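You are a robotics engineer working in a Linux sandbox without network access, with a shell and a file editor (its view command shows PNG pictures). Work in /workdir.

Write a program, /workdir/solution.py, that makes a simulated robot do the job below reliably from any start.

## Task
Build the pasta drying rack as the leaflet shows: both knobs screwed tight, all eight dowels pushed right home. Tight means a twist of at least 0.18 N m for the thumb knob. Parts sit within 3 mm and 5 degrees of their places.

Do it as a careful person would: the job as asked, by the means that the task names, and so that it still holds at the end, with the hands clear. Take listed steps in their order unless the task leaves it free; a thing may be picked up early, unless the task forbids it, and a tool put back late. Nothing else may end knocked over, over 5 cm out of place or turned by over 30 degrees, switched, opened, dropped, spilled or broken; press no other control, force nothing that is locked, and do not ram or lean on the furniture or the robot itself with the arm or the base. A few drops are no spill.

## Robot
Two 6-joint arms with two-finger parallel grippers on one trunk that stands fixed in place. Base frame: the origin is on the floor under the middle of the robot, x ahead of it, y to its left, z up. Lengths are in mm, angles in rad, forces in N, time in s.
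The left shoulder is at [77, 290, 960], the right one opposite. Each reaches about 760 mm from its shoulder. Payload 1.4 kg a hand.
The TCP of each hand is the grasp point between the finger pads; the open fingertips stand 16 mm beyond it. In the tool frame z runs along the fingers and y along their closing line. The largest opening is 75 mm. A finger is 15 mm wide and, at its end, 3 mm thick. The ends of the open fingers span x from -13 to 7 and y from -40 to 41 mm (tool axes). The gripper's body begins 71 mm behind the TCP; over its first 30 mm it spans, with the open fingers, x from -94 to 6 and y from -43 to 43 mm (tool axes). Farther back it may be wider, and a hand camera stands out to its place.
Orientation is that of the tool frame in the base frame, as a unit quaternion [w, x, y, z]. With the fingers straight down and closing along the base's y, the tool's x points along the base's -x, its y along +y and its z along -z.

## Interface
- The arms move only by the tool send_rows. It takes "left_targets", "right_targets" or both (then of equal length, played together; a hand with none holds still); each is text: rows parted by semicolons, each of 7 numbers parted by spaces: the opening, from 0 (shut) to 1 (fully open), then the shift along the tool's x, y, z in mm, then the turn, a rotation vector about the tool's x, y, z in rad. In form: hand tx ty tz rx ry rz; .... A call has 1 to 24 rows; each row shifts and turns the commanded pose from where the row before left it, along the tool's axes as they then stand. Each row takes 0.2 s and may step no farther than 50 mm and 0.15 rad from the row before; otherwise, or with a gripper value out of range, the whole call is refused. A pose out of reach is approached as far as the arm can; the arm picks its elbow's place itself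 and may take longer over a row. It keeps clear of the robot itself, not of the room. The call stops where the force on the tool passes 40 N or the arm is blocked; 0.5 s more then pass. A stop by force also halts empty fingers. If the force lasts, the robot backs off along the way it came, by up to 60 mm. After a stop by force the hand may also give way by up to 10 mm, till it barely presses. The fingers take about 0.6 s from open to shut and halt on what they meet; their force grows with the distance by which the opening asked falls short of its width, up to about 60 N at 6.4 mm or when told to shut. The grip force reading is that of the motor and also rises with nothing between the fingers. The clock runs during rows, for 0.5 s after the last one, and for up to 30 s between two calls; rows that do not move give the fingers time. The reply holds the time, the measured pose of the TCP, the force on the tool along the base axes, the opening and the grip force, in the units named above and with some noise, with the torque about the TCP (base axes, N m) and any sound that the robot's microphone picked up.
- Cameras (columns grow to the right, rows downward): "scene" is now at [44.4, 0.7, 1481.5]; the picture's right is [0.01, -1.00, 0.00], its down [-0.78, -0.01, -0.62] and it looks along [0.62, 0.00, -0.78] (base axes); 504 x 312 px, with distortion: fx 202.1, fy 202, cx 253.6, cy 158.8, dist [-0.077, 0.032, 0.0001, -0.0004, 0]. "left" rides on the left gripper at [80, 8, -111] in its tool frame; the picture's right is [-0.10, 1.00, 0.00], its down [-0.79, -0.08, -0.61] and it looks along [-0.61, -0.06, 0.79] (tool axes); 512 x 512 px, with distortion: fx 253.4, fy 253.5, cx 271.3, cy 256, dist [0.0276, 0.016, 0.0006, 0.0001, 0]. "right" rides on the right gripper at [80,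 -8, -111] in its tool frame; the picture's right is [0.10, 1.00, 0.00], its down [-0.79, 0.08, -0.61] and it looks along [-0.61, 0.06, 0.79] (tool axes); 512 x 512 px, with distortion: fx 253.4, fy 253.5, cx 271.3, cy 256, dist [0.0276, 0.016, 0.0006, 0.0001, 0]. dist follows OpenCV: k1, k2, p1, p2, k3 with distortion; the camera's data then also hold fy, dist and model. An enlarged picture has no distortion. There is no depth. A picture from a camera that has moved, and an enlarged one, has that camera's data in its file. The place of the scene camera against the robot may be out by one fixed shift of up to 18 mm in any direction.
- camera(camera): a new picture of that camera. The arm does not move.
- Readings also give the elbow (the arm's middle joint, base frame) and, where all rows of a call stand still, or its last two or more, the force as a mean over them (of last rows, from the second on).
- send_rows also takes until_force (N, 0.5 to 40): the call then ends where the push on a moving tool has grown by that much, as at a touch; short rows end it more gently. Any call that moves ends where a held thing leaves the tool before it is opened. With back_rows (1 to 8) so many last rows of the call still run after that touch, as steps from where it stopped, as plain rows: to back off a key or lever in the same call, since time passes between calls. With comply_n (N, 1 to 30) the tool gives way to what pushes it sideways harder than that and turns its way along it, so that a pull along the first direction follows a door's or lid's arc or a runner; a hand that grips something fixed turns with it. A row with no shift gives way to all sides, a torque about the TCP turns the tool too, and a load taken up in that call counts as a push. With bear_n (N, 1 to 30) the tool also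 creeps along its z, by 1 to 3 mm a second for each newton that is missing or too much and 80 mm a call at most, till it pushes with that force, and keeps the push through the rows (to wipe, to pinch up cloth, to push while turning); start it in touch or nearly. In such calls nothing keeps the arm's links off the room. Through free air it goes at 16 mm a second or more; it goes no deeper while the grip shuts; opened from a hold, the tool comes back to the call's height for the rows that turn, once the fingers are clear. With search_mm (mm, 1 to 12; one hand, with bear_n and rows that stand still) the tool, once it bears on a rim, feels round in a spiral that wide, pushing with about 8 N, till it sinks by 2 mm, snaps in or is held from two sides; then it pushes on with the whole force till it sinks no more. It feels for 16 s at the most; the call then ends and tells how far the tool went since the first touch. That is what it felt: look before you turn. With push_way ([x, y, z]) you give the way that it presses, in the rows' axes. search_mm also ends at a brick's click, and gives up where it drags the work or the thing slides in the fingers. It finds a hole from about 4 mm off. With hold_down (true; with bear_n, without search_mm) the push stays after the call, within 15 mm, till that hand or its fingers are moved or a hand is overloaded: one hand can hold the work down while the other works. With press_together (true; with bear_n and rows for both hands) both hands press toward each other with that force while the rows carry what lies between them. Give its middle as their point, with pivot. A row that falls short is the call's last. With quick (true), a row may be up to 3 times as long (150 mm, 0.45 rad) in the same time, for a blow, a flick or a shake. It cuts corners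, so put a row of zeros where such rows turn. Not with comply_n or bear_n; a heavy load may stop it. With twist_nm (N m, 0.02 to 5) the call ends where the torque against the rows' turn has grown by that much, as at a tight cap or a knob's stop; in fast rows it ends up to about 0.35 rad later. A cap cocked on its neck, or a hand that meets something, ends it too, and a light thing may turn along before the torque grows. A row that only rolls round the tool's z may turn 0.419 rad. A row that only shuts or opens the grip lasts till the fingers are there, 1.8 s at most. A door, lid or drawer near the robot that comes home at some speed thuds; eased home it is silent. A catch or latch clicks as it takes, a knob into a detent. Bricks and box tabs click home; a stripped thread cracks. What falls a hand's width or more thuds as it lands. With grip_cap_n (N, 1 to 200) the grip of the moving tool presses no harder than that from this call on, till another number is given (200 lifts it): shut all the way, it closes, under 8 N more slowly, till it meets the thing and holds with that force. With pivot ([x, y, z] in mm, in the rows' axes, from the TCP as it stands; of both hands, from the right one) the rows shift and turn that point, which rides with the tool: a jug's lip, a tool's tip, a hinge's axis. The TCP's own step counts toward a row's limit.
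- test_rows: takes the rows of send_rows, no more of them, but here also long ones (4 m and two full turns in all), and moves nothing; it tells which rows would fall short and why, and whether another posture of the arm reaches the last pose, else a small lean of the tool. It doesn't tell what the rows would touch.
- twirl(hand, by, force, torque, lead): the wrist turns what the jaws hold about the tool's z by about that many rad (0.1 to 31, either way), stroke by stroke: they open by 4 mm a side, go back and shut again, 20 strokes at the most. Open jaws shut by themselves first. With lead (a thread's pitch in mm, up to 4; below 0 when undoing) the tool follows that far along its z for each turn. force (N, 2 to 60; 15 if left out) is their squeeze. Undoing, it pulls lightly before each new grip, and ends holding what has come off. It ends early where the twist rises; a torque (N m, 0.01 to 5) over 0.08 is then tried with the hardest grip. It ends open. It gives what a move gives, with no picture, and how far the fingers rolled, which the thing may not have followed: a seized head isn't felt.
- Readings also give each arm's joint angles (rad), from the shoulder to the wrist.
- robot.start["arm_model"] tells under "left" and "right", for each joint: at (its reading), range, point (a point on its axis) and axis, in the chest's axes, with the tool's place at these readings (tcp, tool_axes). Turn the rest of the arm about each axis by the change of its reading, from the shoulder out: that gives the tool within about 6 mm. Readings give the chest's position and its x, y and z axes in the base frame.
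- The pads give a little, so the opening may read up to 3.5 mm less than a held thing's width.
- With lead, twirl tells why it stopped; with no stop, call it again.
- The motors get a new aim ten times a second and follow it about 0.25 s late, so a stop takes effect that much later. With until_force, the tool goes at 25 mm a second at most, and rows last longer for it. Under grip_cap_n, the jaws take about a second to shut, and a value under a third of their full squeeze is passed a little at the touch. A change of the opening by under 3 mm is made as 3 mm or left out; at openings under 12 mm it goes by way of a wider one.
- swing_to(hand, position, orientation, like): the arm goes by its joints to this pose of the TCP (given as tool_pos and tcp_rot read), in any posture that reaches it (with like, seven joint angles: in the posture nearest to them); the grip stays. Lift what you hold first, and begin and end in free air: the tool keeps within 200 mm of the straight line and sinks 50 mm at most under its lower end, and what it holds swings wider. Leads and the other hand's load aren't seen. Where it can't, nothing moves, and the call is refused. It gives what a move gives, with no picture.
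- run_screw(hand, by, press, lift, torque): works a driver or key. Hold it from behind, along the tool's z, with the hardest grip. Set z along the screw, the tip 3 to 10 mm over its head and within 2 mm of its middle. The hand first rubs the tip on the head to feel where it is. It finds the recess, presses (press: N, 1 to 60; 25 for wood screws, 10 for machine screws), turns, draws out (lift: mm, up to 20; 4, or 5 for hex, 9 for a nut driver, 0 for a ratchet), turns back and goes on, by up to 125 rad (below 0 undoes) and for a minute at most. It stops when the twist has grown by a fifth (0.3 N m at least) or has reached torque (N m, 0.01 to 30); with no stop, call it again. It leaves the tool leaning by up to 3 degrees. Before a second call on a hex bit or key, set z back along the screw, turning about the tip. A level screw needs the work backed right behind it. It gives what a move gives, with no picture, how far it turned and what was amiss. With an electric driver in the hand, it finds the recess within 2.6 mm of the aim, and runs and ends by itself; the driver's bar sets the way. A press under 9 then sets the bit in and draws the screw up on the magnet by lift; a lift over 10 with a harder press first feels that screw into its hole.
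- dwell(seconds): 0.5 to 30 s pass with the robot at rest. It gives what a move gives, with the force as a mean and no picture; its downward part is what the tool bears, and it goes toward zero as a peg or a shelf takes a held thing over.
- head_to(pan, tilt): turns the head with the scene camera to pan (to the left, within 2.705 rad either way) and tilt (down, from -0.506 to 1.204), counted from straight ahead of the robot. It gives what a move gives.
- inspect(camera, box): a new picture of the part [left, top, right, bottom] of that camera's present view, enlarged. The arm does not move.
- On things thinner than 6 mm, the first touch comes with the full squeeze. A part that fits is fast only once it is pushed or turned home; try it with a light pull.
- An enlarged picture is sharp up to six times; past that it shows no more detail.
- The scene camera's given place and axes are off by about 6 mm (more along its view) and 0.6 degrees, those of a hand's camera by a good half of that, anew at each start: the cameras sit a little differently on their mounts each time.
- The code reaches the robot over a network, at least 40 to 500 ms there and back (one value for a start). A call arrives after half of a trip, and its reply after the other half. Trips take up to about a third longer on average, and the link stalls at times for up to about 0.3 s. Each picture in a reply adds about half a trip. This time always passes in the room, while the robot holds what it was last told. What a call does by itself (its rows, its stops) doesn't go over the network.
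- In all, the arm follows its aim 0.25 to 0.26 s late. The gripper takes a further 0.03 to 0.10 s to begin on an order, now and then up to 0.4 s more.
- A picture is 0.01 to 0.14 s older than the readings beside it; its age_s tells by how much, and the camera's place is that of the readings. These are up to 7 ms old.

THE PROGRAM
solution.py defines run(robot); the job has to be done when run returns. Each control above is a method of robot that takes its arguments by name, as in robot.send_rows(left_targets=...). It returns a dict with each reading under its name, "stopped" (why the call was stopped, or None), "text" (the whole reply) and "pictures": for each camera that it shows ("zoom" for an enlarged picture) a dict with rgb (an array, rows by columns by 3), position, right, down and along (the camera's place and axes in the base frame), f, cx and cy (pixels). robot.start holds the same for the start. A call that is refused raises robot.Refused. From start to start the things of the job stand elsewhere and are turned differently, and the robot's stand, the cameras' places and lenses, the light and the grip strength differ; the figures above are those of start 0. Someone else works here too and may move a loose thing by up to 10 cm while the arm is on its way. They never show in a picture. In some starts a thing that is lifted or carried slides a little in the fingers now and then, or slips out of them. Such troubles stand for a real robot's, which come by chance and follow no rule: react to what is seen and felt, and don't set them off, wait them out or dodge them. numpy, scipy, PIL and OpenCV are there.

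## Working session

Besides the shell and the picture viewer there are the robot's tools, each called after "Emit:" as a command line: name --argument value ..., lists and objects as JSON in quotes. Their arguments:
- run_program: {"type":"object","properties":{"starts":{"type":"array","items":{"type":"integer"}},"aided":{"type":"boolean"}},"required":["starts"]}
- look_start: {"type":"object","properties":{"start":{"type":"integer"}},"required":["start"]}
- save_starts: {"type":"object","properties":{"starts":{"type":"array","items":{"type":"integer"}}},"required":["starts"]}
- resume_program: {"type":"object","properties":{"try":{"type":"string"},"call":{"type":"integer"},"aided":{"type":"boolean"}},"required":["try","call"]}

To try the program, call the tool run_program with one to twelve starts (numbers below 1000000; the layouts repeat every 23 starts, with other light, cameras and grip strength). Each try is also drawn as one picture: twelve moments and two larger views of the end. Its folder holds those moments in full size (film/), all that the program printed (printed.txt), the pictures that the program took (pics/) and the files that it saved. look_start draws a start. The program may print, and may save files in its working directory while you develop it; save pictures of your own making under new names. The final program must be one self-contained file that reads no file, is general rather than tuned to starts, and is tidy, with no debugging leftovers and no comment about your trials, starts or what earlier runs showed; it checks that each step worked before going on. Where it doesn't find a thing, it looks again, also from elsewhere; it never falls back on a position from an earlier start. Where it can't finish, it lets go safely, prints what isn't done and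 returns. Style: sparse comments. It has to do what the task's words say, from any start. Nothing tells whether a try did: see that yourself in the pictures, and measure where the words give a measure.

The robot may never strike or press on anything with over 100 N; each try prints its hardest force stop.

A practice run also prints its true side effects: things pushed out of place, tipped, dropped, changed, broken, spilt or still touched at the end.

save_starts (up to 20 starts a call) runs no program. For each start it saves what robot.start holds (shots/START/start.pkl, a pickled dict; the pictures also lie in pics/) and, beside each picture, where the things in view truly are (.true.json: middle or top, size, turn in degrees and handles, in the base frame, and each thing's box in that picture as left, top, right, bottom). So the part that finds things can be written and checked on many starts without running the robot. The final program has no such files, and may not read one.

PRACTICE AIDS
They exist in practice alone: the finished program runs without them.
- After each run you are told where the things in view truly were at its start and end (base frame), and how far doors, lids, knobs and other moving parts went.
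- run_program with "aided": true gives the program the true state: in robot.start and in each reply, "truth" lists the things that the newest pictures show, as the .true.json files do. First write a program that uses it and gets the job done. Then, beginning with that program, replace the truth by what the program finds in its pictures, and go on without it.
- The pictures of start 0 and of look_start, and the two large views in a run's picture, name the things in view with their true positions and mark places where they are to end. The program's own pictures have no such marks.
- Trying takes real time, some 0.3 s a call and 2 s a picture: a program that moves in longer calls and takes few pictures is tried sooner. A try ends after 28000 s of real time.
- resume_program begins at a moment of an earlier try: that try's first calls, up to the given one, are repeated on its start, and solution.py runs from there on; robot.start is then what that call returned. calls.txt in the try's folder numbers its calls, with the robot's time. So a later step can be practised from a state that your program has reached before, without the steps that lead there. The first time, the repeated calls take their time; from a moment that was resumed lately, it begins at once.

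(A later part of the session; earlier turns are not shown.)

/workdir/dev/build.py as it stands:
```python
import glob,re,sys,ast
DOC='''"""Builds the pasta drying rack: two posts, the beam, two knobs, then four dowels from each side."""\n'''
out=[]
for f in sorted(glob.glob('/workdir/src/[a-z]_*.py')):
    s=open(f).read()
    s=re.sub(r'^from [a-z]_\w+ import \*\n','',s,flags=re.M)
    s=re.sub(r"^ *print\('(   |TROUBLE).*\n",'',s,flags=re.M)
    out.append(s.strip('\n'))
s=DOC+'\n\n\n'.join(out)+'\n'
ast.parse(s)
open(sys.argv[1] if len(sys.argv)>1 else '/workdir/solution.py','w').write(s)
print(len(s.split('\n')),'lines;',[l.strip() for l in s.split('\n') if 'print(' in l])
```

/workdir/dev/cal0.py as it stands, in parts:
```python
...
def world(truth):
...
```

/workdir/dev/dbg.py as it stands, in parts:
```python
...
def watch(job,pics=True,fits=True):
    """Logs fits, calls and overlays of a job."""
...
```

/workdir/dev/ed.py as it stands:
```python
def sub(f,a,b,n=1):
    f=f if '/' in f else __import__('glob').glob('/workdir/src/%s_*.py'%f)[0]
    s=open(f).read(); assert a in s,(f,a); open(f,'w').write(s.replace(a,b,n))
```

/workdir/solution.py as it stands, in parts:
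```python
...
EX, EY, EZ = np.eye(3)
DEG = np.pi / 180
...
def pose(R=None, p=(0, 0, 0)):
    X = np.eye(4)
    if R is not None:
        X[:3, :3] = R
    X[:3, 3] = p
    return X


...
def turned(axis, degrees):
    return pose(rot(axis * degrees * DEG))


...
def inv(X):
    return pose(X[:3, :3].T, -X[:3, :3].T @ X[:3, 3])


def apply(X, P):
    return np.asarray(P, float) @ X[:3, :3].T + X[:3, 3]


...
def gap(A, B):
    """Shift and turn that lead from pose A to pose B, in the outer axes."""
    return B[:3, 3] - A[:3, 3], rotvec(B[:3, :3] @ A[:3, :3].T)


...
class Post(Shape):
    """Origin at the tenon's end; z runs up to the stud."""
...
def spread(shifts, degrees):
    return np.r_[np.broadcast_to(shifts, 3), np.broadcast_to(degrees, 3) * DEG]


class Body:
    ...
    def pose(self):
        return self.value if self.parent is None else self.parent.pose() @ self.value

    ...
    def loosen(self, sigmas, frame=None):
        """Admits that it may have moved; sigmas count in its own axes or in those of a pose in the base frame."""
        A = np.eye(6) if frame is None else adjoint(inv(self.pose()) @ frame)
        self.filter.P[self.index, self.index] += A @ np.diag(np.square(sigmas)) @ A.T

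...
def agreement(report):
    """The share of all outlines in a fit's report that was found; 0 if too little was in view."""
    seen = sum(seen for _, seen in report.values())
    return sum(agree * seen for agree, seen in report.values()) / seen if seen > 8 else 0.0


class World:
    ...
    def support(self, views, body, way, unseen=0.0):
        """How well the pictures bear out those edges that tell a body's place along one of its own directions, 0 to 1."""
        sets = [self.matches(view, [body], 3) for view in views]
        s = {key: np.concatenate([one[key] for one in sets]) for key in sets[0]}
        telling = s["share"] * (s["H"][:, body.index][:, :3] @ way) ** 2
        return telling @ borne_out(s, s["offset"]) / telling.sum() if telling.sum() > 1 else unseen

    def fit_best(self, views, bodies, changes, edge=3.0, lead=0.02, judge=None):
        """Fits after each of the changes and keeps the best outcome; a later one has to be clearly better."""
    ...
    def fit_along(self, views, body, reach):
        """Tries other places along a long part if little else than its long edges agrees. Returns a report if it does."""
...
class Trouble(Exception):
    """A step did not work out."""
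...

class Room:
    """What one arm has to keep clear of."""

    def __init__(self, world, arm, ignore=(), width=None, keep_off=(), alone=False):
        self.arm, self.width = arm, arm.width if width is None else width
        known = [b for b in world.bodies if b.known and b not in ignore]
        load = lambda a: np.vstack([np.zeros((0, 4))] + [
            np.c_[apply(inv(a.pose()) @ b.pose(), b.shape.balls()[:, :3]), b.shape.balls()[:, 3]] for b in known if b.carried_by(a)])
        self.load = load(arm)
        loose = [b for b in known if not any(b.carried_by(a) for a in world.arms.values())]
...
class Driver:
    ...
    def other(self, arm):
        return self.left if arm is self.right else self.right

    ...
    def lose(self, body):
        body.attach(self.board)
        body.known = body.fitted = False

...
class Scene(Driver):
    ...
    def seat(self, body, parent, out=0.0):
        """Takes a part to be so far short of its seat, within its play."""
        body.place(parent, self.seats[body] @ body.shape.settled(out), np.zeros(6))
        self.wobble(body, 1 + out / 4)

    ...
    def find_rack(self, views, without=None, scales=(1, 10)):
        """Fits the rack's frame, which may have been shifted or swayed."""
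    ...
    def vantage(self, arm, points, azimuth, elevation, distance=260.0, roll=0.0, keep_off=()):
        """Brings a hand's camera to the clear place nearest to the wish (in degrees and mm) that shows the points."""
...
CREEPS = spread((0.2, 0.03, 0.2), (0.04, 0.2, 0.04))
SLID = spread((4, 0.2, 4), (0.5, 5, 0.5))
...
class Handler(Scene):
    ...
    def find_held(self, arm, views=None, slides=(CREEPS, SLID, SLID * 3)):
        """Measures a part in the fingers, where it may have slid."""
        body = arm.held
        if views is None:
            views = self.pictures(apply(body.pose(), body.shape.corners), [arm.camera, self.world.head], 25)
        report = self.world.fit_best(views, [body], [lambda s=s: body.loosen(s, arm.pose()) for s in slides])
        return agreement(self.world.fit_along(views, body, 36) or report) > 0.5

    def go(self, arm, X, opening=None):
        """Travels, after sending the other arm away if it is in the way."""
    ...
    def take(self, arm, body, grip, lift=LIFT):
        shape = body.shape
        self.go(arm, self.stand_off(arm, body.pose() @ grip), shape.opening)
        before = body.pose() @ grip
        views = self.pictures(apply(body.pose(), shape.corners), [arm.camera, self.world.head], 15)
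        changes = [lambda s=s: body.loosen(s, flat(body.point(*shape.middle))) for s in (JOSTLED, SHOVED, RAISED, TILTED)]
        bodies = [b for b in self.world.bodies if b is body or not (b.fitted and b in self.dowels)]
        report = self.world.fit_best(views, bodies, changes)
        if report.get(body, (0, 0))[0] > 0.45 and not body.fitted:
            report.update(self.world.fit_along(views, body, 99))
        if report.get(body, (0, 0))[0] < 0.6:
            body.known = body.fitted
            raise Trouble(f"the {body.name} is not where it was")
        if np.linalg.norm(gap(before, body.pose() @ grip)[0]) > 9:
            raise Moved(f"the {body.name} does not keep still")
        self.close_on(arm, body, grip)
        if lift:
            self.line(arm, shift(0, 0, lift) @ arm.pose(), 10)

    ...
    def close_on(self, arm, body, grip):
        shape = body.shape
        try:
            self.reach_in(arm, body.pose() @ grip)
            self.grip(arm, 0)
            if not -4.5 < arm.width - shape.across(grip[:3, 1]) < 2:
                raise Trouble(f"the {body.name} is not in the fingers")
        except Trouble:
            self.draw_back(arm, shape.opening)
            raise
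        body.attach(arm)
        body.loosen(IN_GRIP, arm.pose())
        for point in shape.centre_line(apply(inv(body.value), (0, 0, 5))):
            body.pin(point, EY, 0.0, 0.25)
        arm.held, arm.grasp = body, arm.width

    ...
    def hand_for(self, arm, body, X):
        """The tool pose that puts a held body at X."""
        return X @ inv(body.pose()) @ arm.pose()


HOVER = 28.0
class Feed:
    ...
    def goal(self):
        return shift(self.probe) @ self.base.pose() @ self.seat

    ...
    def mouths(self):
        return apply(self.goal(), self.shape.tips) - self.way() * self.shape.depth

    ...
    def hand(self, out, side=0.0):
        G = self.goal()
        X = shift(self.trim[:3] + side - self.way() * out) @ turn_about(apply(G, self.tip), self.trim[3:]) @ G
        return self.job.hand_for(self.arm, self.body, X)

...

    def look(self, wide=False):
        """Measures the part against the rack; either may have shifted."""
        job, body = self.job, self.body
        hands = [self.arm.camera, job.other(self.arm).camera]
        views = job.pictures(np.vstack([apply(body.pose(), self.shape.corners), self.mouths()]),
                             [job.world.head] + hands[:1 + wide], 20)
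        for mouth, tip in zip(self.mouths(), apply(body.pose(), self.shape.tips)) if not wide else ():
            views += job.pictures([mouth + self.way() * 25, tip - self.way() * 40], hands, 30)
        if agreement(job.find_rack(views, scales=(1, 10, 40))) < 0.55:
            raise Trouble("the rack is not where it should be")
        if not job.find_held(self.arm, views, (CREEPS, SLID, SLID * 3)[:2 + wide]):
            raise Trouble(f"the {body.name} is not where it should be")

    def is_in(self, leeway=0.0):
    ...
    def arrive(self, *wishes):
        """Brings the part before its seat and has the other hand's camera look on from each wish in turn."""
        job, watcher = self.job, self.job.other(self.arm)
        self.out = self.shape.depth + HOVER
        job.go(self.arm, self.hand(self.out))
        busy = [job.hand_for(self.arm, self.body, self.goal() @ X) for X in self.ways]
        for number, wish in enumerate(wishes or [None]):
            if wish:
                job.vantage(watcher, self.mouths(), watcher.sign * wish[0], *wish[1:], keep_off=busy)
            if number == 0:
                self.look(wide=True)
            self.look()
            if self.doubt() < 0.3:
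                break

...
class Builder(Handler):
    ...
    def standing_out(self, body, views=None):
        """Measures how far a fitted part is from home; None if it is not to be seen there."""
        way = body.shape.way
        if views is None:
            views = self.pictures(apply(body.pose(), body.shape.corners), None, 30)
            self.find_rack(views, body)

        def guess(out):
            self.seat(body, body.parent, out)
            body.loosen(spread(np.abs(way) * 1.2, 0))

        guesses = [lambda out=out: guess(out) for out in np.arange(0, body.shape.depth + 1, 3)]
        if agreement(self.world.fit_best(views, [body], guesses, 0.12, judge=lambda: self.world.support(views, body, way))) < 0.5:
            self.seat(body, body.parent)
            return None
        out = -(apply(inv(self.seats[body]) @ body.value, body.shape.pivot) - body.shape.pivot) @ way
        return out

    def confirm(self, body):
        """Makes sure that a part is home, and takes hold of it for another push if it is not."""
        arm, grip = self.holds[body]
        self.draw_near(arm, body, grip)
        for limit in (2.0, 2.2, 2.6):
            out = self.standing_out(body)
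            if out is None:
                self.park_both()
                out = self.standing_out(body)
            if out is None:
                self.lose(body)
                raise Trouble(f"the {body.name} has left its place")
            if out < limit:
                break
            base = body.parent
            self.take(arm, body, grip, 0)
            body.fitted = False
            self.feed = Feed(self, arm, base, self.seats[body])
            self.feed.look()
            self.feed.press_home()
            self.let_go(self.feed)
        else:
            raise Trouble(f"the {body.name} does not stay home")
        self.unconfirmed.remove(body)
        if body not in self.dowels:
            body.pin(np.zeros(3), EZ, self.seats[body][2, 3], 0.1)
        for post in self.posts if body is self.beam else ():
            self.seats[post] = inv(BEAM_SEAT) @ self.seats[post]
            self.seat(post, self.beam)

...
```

View /workdir/pics/m.png

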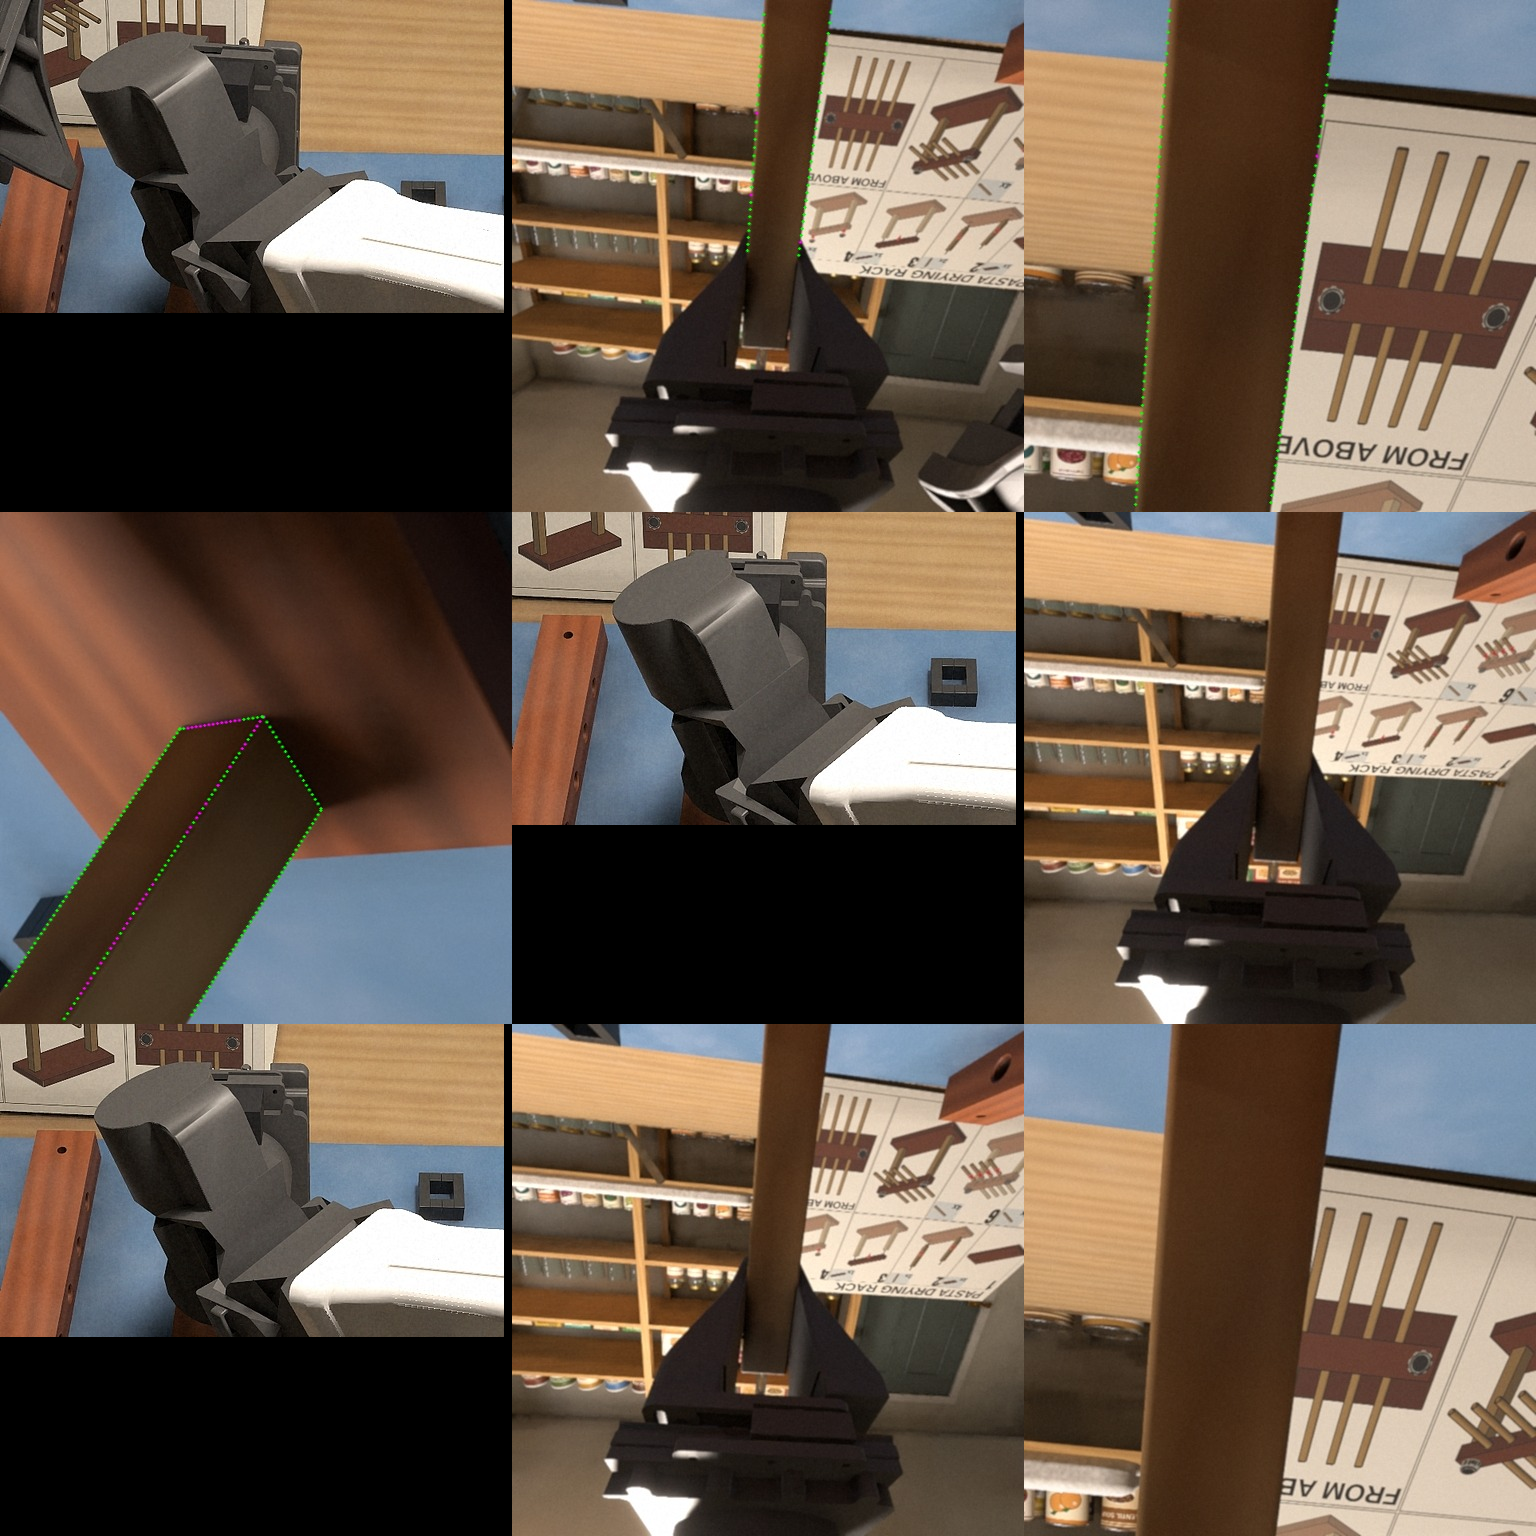

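```bash
cd /workdir; sed -n 1,150p src/d_model.py; cat dev/ed.py
```

```text
from c_picture import *

JOINTS = [0, 1, 3, 4, 5, 6]
FULL_OPEN = 75.0
TRUNK = np.array([((-200, -420, 795), (172, 420, 872)), ((-200, -70, 0), (70, 70, 1500))], float)


class Filter:
    """One Kalman filter for the errors of arms, cameras and parts together."""

    def __init__(self):
        self.P, self.owners, self.version = np.zeros((0, 0)), [], 0

    def add(self, owner, sigmas):
        n, m = len(self.P), len(sigmas)
        self.P = np.pad(self.P, (0, m))
        self.P[n:, n:] = np.diag(np.square(sigmas))
        self.owners.append(owner)
        return slice(n, n + m)

    def correct(self, delta):
        for owner in self.owners:
            owner.correct(delta[owner.index])
        self.version += 1

    def snapshot(self):
        return self.P.copy(), [(owner.value.copy(), owner.parent) for owner in self.owners]

    def restore(self, snapshot):
        self.P = snapshot[0].copy()
        for owner, (value, parent) in zip(self.owners, snapshot[1]):
            owner.value, owner.parent = value.copy(), parent
        self.version += 1

    def root(self):
        scale = np.sqrt(np.diag(self.P) + 1e-14)
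        w, V = np.linalg.eigh(self.P / np.outer(scale, scale))
        return scale[:, None] * V * np.sqrt(np.maximum(w, 0))

    def measure(self, H, residual, sigma):
        H = np.atleast_2d(H)
        gain = self.P @ H.T @ np.linalg.inv(H @ self.P @ H.T + np.eye(len(H)) * sigma ** 2)
        self.correct(gain @ np.atleast_1d(residual))
        self.P -= gain @ H @ self.P
        self.P = (self.P + self.P.T) / 2


def spread(shifts, degrees):
    return np.r_[np.broadcast_to(shifts, 3), np.broadcast_to(degrees, 3) * DEG]


class Body:
    """A rigid thing whose pose is held relative to what carries it."""

    def __init__(self, filt, parent, local, sigmas, shape=None, name=""):
        self.filter, self.parent, self.value, self.shape, self.name = filt, parent, local.copy(), shape, name
        self.index = filt.add(self, sigmas)
        self.cast, self.known, self.fitted = np.zeros(2), True, False

    def correct(self, d):
        self.value = self.value @ pose(rot(d[3:]), d[:3])

    def pose(self):
        return self.value if self.parent is None else self.parent.pose() @ self.value

    def point(self, *p):
        return apply(self.pose(), p or (0, 0, 0))

    def jacobian(self):
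        J = np.zeros((6, len(self.filter.P))) if self.parent is None else self.parent.jacobian()
        J[:, self.index] += adjoint(self.pose())
        return J

    def carried_by(self, other):
        return other in (self, self.parent) or (isinstance(self.parent, Body) and self.parent.carried_by(other))

    def is_known(self):
        return self.known and (not isinstance(self.parent, Body) or self.parent.is_known())

    def relabel(self, symmetry):
        """Turns its own axes by one of its symmetries."""
        A, P = adjoint(inv(symmetry)), self.filter.P
        P[self.index, :] = A @ P[self.index, :]
        P[:, self.index] = P[:, self.index] @ A.T
        self.value = self.value @ symmetry

    def attach(self, parent):
        X, P = self.pose(), self.filter.P
        rows = adjoint(inv(X)) @ (self.jacobian() - parent.jacobian())
        P[self.index, :] = rows @ P
        P[:, self.index] = P @ rows.T
        self.parent, self.value = parent, inv(parent.pose()) @ X

    def place(self, parent, local, sigmas):
        """Forgets what was known of its pose."""
        P = self.filter.P
        P[self.index, :] = P[:, self.index] = 0
        P[self.index, self.index] = np.diag(np.square(sigmas))
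        self.parent, self.value, self.known = parent, local.copy(), True

    def loosen(self, sigmas, frame=None):
        """Admits that it may have moved; sigmas count in its own axes or in those of a pose in the base frame."""
        A = np.eye(6) if frame is None else adjoint(inv(self.pose()) @ frame)
        self.filter.P[self.index, self.index] += A @ np.diag(np.square(sigmas)) @ A.T

    def pin(self, point, way, level, sigma):
        """Tells the filter where one of its points lies along a direction of what carries it."""
        local_way = self.value[:3, :3].T @ way
        H = np.zeros(len(self.filter.P))
        H[self.index] = np.r_[local_way, np.cross(point, local_way)]
        self.filter.measure(H, level - apply(self.value, point) @ way, sigma)

    def rows_against(self, other, point):
        """How one of its points moves relative to another body with the filter's errors, in the base axes."""
        J = self.jacobian() - other.jacobian()
        return J[:3] - skew(self.point(*point)) @ J[3:]


FINGER = [
    [(6, 0, 16), (-7, 0, 16), (6, 2.5, 16), (-7, 2.5, 16), (6, 0, -7), (-29, 0, -7), (6, 7.5, -7), (-24, 7.5, -7)],
    [(6, 0, -7), (-29, 0, -7), (6, 7.5, -7), (-24, 7.5, -7), (7, 0, -52), (-62, 0, -52), (7, 23.5, -52), (-55, 23.5, -52)],
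    corners((-94, 0, -68), (8, 23.5, -48)),
]
FINGER_BALLS = np.array([
    (3.5, 1.4, 13.5, 2.4), (-4.5, 1.4, 13.5, 2.4), (3, 2, 7, 3), (-3, 2, 7, 3), (-11, 2, 7, 3), (2, 3, -1, 3.8), (-8, 3, -1, 3.8),
    (-18, 3, -1, 3.8), (1, 4.5, -10, 5), (-12, 4.5, -10, 5), (-25, 4.5, -10, 5), (-1, 7, -22, 7.5), (-16, 7, -22, 7.5),
    (-31, 7, -22, 7.5), (-3, 10, -38, 10.5), (-24, 10, -38, 10.5), (-45, 10, -38, 10.5), (-5, 12, -56, 13),
    (-30, 12, -56, 13), (-56, 12, -56, 13), (-82, 12, -58, 13)])
PALM = ((-94, -46, -101), (9, 46, -58))
HAND_BALLS = np.array(
    [(x, y, z, 17) for x in (-80, -56, -30, -6) for y in (-31, -10, 10, 31) for z in (-73, -88)]
    + [(-44, 0, z, 37) for z in (-115, -140, -166)] + [(x, 0, -119, 12) for x in (0, 15, 30, 45, 60)] + [(86, 0, -119, 26)], float)
MASSES = (1.4, 1.0, 0.45, 0.4, 0.75)
STIFFNESS = np.array([80, 80, 80, 10, 10, 10.0])
FRICTION = 0.6 * DEG


def hand_balls(width):
    fingers = FINGER_BALLS + [0, width / 2, 0, 0]
    return np.vstack([HAND_BALLS, fingers, fingers * [1, -1, 1, 1]])


class Arm:
    """Kinematics of one arm, with its joint offsets, sag, base play and a little unexplained wander."""
    WANDER = np.array([0.07, 0.05, 0.05, 0.09, 0.14, 0.2]) * DEG

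    def __init__(self, filt, start, side):
        self.filter, self.side, self.sign = filt, side, 1 if side == "right" else -1
        self.parent = self.held = None
        self.grasp = 0.0
def sub(f,a,b,n=1):
    f=f if '/' in f else __import__('glob').glob('/workdir/src/%s_*.py'%f)[0]
    s=open(f).read(); assert a in s,(f,a); open(f,'w').write(s.replace(a,b,n))
```

```bash
cd /workdir; cat src/a_geometry.py | sed -n 1,142p
```

```text
from collections import Counter
from contextlib import contextmanager, suppress
from itertools import islice

import cv2
import numpy as np
from scipy.sparse.csgraph import dijkstra
from scipy.spatial import ConvexHull
from scipy.spatial.distance import cdist
from scipy.spatial.transform import Rotation

EX, EY, EZ = np.eye(3)
DEG = np.pi / 180


def unit(v):
    v = np.asarray(v, float)
    return v / np.maximum(np.linalg.norm(v, axis=-1, keepdims=True), 1e-9)


def skew(v):
    return np.array([[0, -v[2], v[1]], [v[2], 0, -v[0]], [-v[1], v[0], 0]], float)


def rot(v):
    return cv2.Rodrigues(np.asarray(v, float).reshape(3, 1))[0]


def rotvec(R):
    w = np.array([R[2, 1] - R[1, 2], R[0, 2] - R[2, 0], R[1, 0] - R[0, 1]]) / 2
    s, c = np.linalg.norm(w), (np.trace(R) - 1) / 2
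    if s > 1e-6:
        return w * np.arctan2(s, c) / s
    return w if c > 0 else cv2.Rodrigues(R)[0].ravel()


def from_quaternion(q):
    q = unit(q)
    K = skew(q[1:])
    return np.eye(3) + 2 * q[0] * K + 2 * K @ K


def orthonormal(M):
    u, _, vt = np.linalg.svd(np.asarray(M, float))
    return u @ vt


def pose(R=None, p=(0, 0, 0)):
    X = np.eye(4)
    if R is not None:
        X[:3, :3] = R
    X[:3, 3] = p
    return X


def shift(*p):
    return pose(None, p[0] if len(p) == 1 else p)


def flat(p, yaw=0.0):
    return pose(rot(EZ * yaw), p)


def turned(axis, degrees):
    return pose(rot(axis * degrees * DEG))


def turn_about(point, w):
    R = rot(w)
    return pose(R, point - R @ point)


def inv(X):
    return pose(X[:3, :3].T, -X[:3, :3].T @ X[:3, 3])


def apply(X, P):
    return np.asarray(P, float) @ X[:3, :3].T + X[:3, 3]


def adjoint(X):
    """Maps a twist (shift, turn) in the axes of X to one about the origin of the outer frame."""
    A = np.zeros((6, 6))
    A[:3, :3] = A[3:, 3:] = X[:3, :3]
    A[:3, 3:] = skew(X[:3, 3]) @ X[:3, :3]
    return A


def gap(A, B):
    """Shift and turn that lead from pose A to pose B, in the outer axes."""
    return B[:3, 3] - A[:3, 3], rotvec(B[:3, :3] @ A[:3, :3].T)


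def between(A, B, t):
    d, w = gap(A, B)
    return pose(rot(w * t) @ A[:3, :3], A[:3, 3] + d * t)


def heading(X):
    return np.arctan2(X[1, 0], X[0, 0])


def wrap(angle, period):
    return (angle + period / 2) % period - period / 2


def lean(X):
    return np.arccos(np.clip(X[2, 2], -1, 1))


def tool_axes(yaw, pitch, roll=0.0):
    """Fingers along the heading yaw and pitch below level; at roll 0 they close level, camera beneath."""
    return rot(EZ * yaw) @ rot(EY * (pitch + np.pi / 2)) @ rot(EZ * roll)


def corners(lo, hi):
    return np.array([[x, y, z] for x in (lo[0], hi[0]) for y in (lo[1], hi[1]) for z in (lo[2], hi[2])], float)


def planes_of(points):
    return np.unique(ConvexHull(points).equations.round(5), axis=0)


def box_planes(lo, hi):
    return np.vstack([np.c_[np.eye(3), -np.asarray(hi, float)], np.c_[-np.eye(3), np.asarray(lo, float)]])


def behind(P, eye, planes, grow):
    """Which points the convex solid, grown by so much, hides from the eye."""
    at_p = P @ planes[:, :3].T + planes[:, 3] - grow
    rate = (planes[:, :3] @ eye + planes[:, 3] - grow) - at_p
    t = -at_p / np.where(np.abs(rate) < 1e-9, 1e-9, rate)
    enter = np.where(rate < 0, t, 0).max(1)
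    leave = np.where(rate >= 0, t, 1).min(1)
    return leave > np.maximum(enter, 0)


def box_distance(P, X, lo, hi):
    """Signed distance of points from a box that stands at pose X."""
    p = (P - X[:3, 3]) @ X[:3, :3]
    d = np.maximum(lo - p, p - hi)
    return np.linalg.norm(np.maximum(d, 0), axis=-1) + np.minimum(d.max(-1), 0)
```

```bash
cd /workdir; cp -r src bak/src_060; cat > /tmp/e.py <<'EOF'
from ed import sub
sub('g','''class Room:
''','''class Missing(Trouble):
    """A part is not where it was taken to be."""


class Room:
''')
sub('i','''            raise Trouble(f"the {body.name} is not where it was")''','''            raise Missing(f"the {body.name} is not where it was")''')
sub('i','''                raise Trouble(f"the {body.name} is not in the fingers")''','''                raise Missing(f"the {body.name} is not in the fingers")''')
sub('i','''        """Measures a part in the fingers, where it may have slid."""
        body = arm.held
''','''        """Measures a part in the fingers, where it may have slid or swung."""
        body = arm.held
        by_stud = body in self.posts and arm.width < Post.width / 2

        def swing(pitch, spin):
            body.value = turned(EY, pitch) @ body.value @ turned(EZ, spin)
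            body.loosen(SLID, arm.pose())
            body.loosen(spread(0, (0, 0, 10 * by_stud)))

''')
sub('i','''        return agreement(self.world.fit_along(views, body, 36) or report) > 0.5
''','''        report = self.world.fit_along(views, body, 36) or report
        if report and agreement(report) < 0.7 and body not in self.knobs:
            swings = [lambda p=pitch, s=spin: swing(p, s) for pitch in (0, 14, -14, 28, -28, 42, -42) for spin in (0, 30, -30)[:1 + 2 * by_stud]]
            report = self.world.fit_best(views, [body], swings, 6.0, 0.1)
        return agreement(report) > 0.5
''')
sub('j','''    def look(self, wide=False):
        """Measures the part against the rack; either may have shifted."""
        job, body = self.job, self.body
        hands''','''    def watch(self, azimuth, elevation, distance):
        """Has the other hand's camera look on from about there."""
        job, watcher = self.job, self.job.other(self.arm)
        busy = [job.hand_for(self.arm, self.body, self.goal() @ X) for X in self.ways]
        job.vantage(watcher, self.mouths(), watcher.sign * azimuth, elevation, distance, keep_off=busy)

    def pictures(self, wide):
        job, body = self.job, self.body
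        hands''')
sub('j','''        if agreement(job.find_rack(views, scales=(1, 10, 40))) < 0.55:
            raise Trouble("the rack is not where it should be")
        if not job.find_held(self.arm, views, (CREEPS, SLID, SLID * 3)[:2 + wide]):
            raise Trouble(f"the {body.name} is not where it should be")
''','''        return views

    def look(self, wide=False):
        """Measures the part against the rack; either may have shifted."""
        job, body, views = self.job, self.body, self.pictures(wide)
        if agreement(job.find_rack(views, scales=(1, 10, 40))) < 0.55:
            self.watch(70, 30, 290)
            views = self.pictures(True)
            if agreement(job.find_rack(views, scales=(1, 10, 40))) < 0.55:
                raise Trouble("the rack is not where it should be")
        before = body.value.copy()
        if not job.find_held(self.arm, views, (CREEPS, SLID, SLID * 3)[:2 + wide]):
            raise Trouble(f"the {body.name} is not where it should be")
        if np.linalg.norm(gap(before, body.value)[1]) > 15 * DEG and body not in job.knobs:
            raise Trouble(f"the {body.name} has swung in the fingers")
''')
sub('j','''        job, watcher = self.job, self.job.other(self.arm)
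        self.out = self.shape.depth + HOVER
        job.go(self.arm, self.hand(self.out))
        busy = [job.hand_for(self.arm, self.body, self.goal() @ X) for X in self.ways]
        for number, wish in enumerate(wishes or [None]):
            if wish:
                job.vantage(watcher, self.mouths(), watcher.sign * wish[0], *wish[1:], keep_off=busy)
''','''        self.out = self.shape.depth + HOVER
        self.job.go(self.arm, self.hand(self.out))
        for number, wish in enumerate(wishes or [None]):
            if wish:
                self.watch(*wish)
''')
sub('k','''        if agreement(self.world.fit_best(views, [body], guesses, 0.12, judge=lambda: self.world.support(views, body, way))) < 0.5:
            self.seat(body, body.parent)
            return None
        out = -(apply(inv(self.seats[body]) @ body.value, body.shape.pivot) - body.shape.pivot) @ way
        print('   standing out', body.name, round(out, 2), round(self.world.support(views, body, way), 2))
        return out
''','''        agree = agreement(self.world.fit_best(views, [body], guesses, 0.12, judge=lambda: self.world.support(views, body, way)))
        out = -(apply(inv(self.seats[body]) @ body.value, body.shape.pivot) - body.shape.pivot) @ way
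        print('   standing out', body.name, round(out, 2), round(agree, 2), round(self.world.support(views, body, way), 2))
        if agree > (0.55 if body in self.dowels else 0.65 if out < 4 else 0.78):
            return out
        self.seat(body, body.parent)
        return None
''')
sub('k','''            self.take(arm, body, grip, 0)
            body.fitted = False
''','''            try:
                self.take(arm, body, grip, 0)
            except Missing:
                self.lose(body)
                raise
            body.fitted = False
''')
EOF
cd dev; python3 - < /tmp/e.py && python3 build.py && python3 -c "
import sys; sys.path.insert(0,'/workdir'); import solution"; awk 'length>140' /workdir/solution.py | wc -l; awk '{ if (length>m) m=length } END {print m}' /workdir/solution.py
```

```text
2675 lines; ['print("The rack is built; the knobs took", " and ".join(f"{twist:.2f}" for twist in self.tight.values()), "N m.")', 'print("Not done: straightening a", " and a ".join(crooked))', 'print("While standing down:", trouble)', 'print(f"Stopped because {trouble}. Not done: {\', \'.join(left) or \'moving the hands clear\'}.")']
3
145
```

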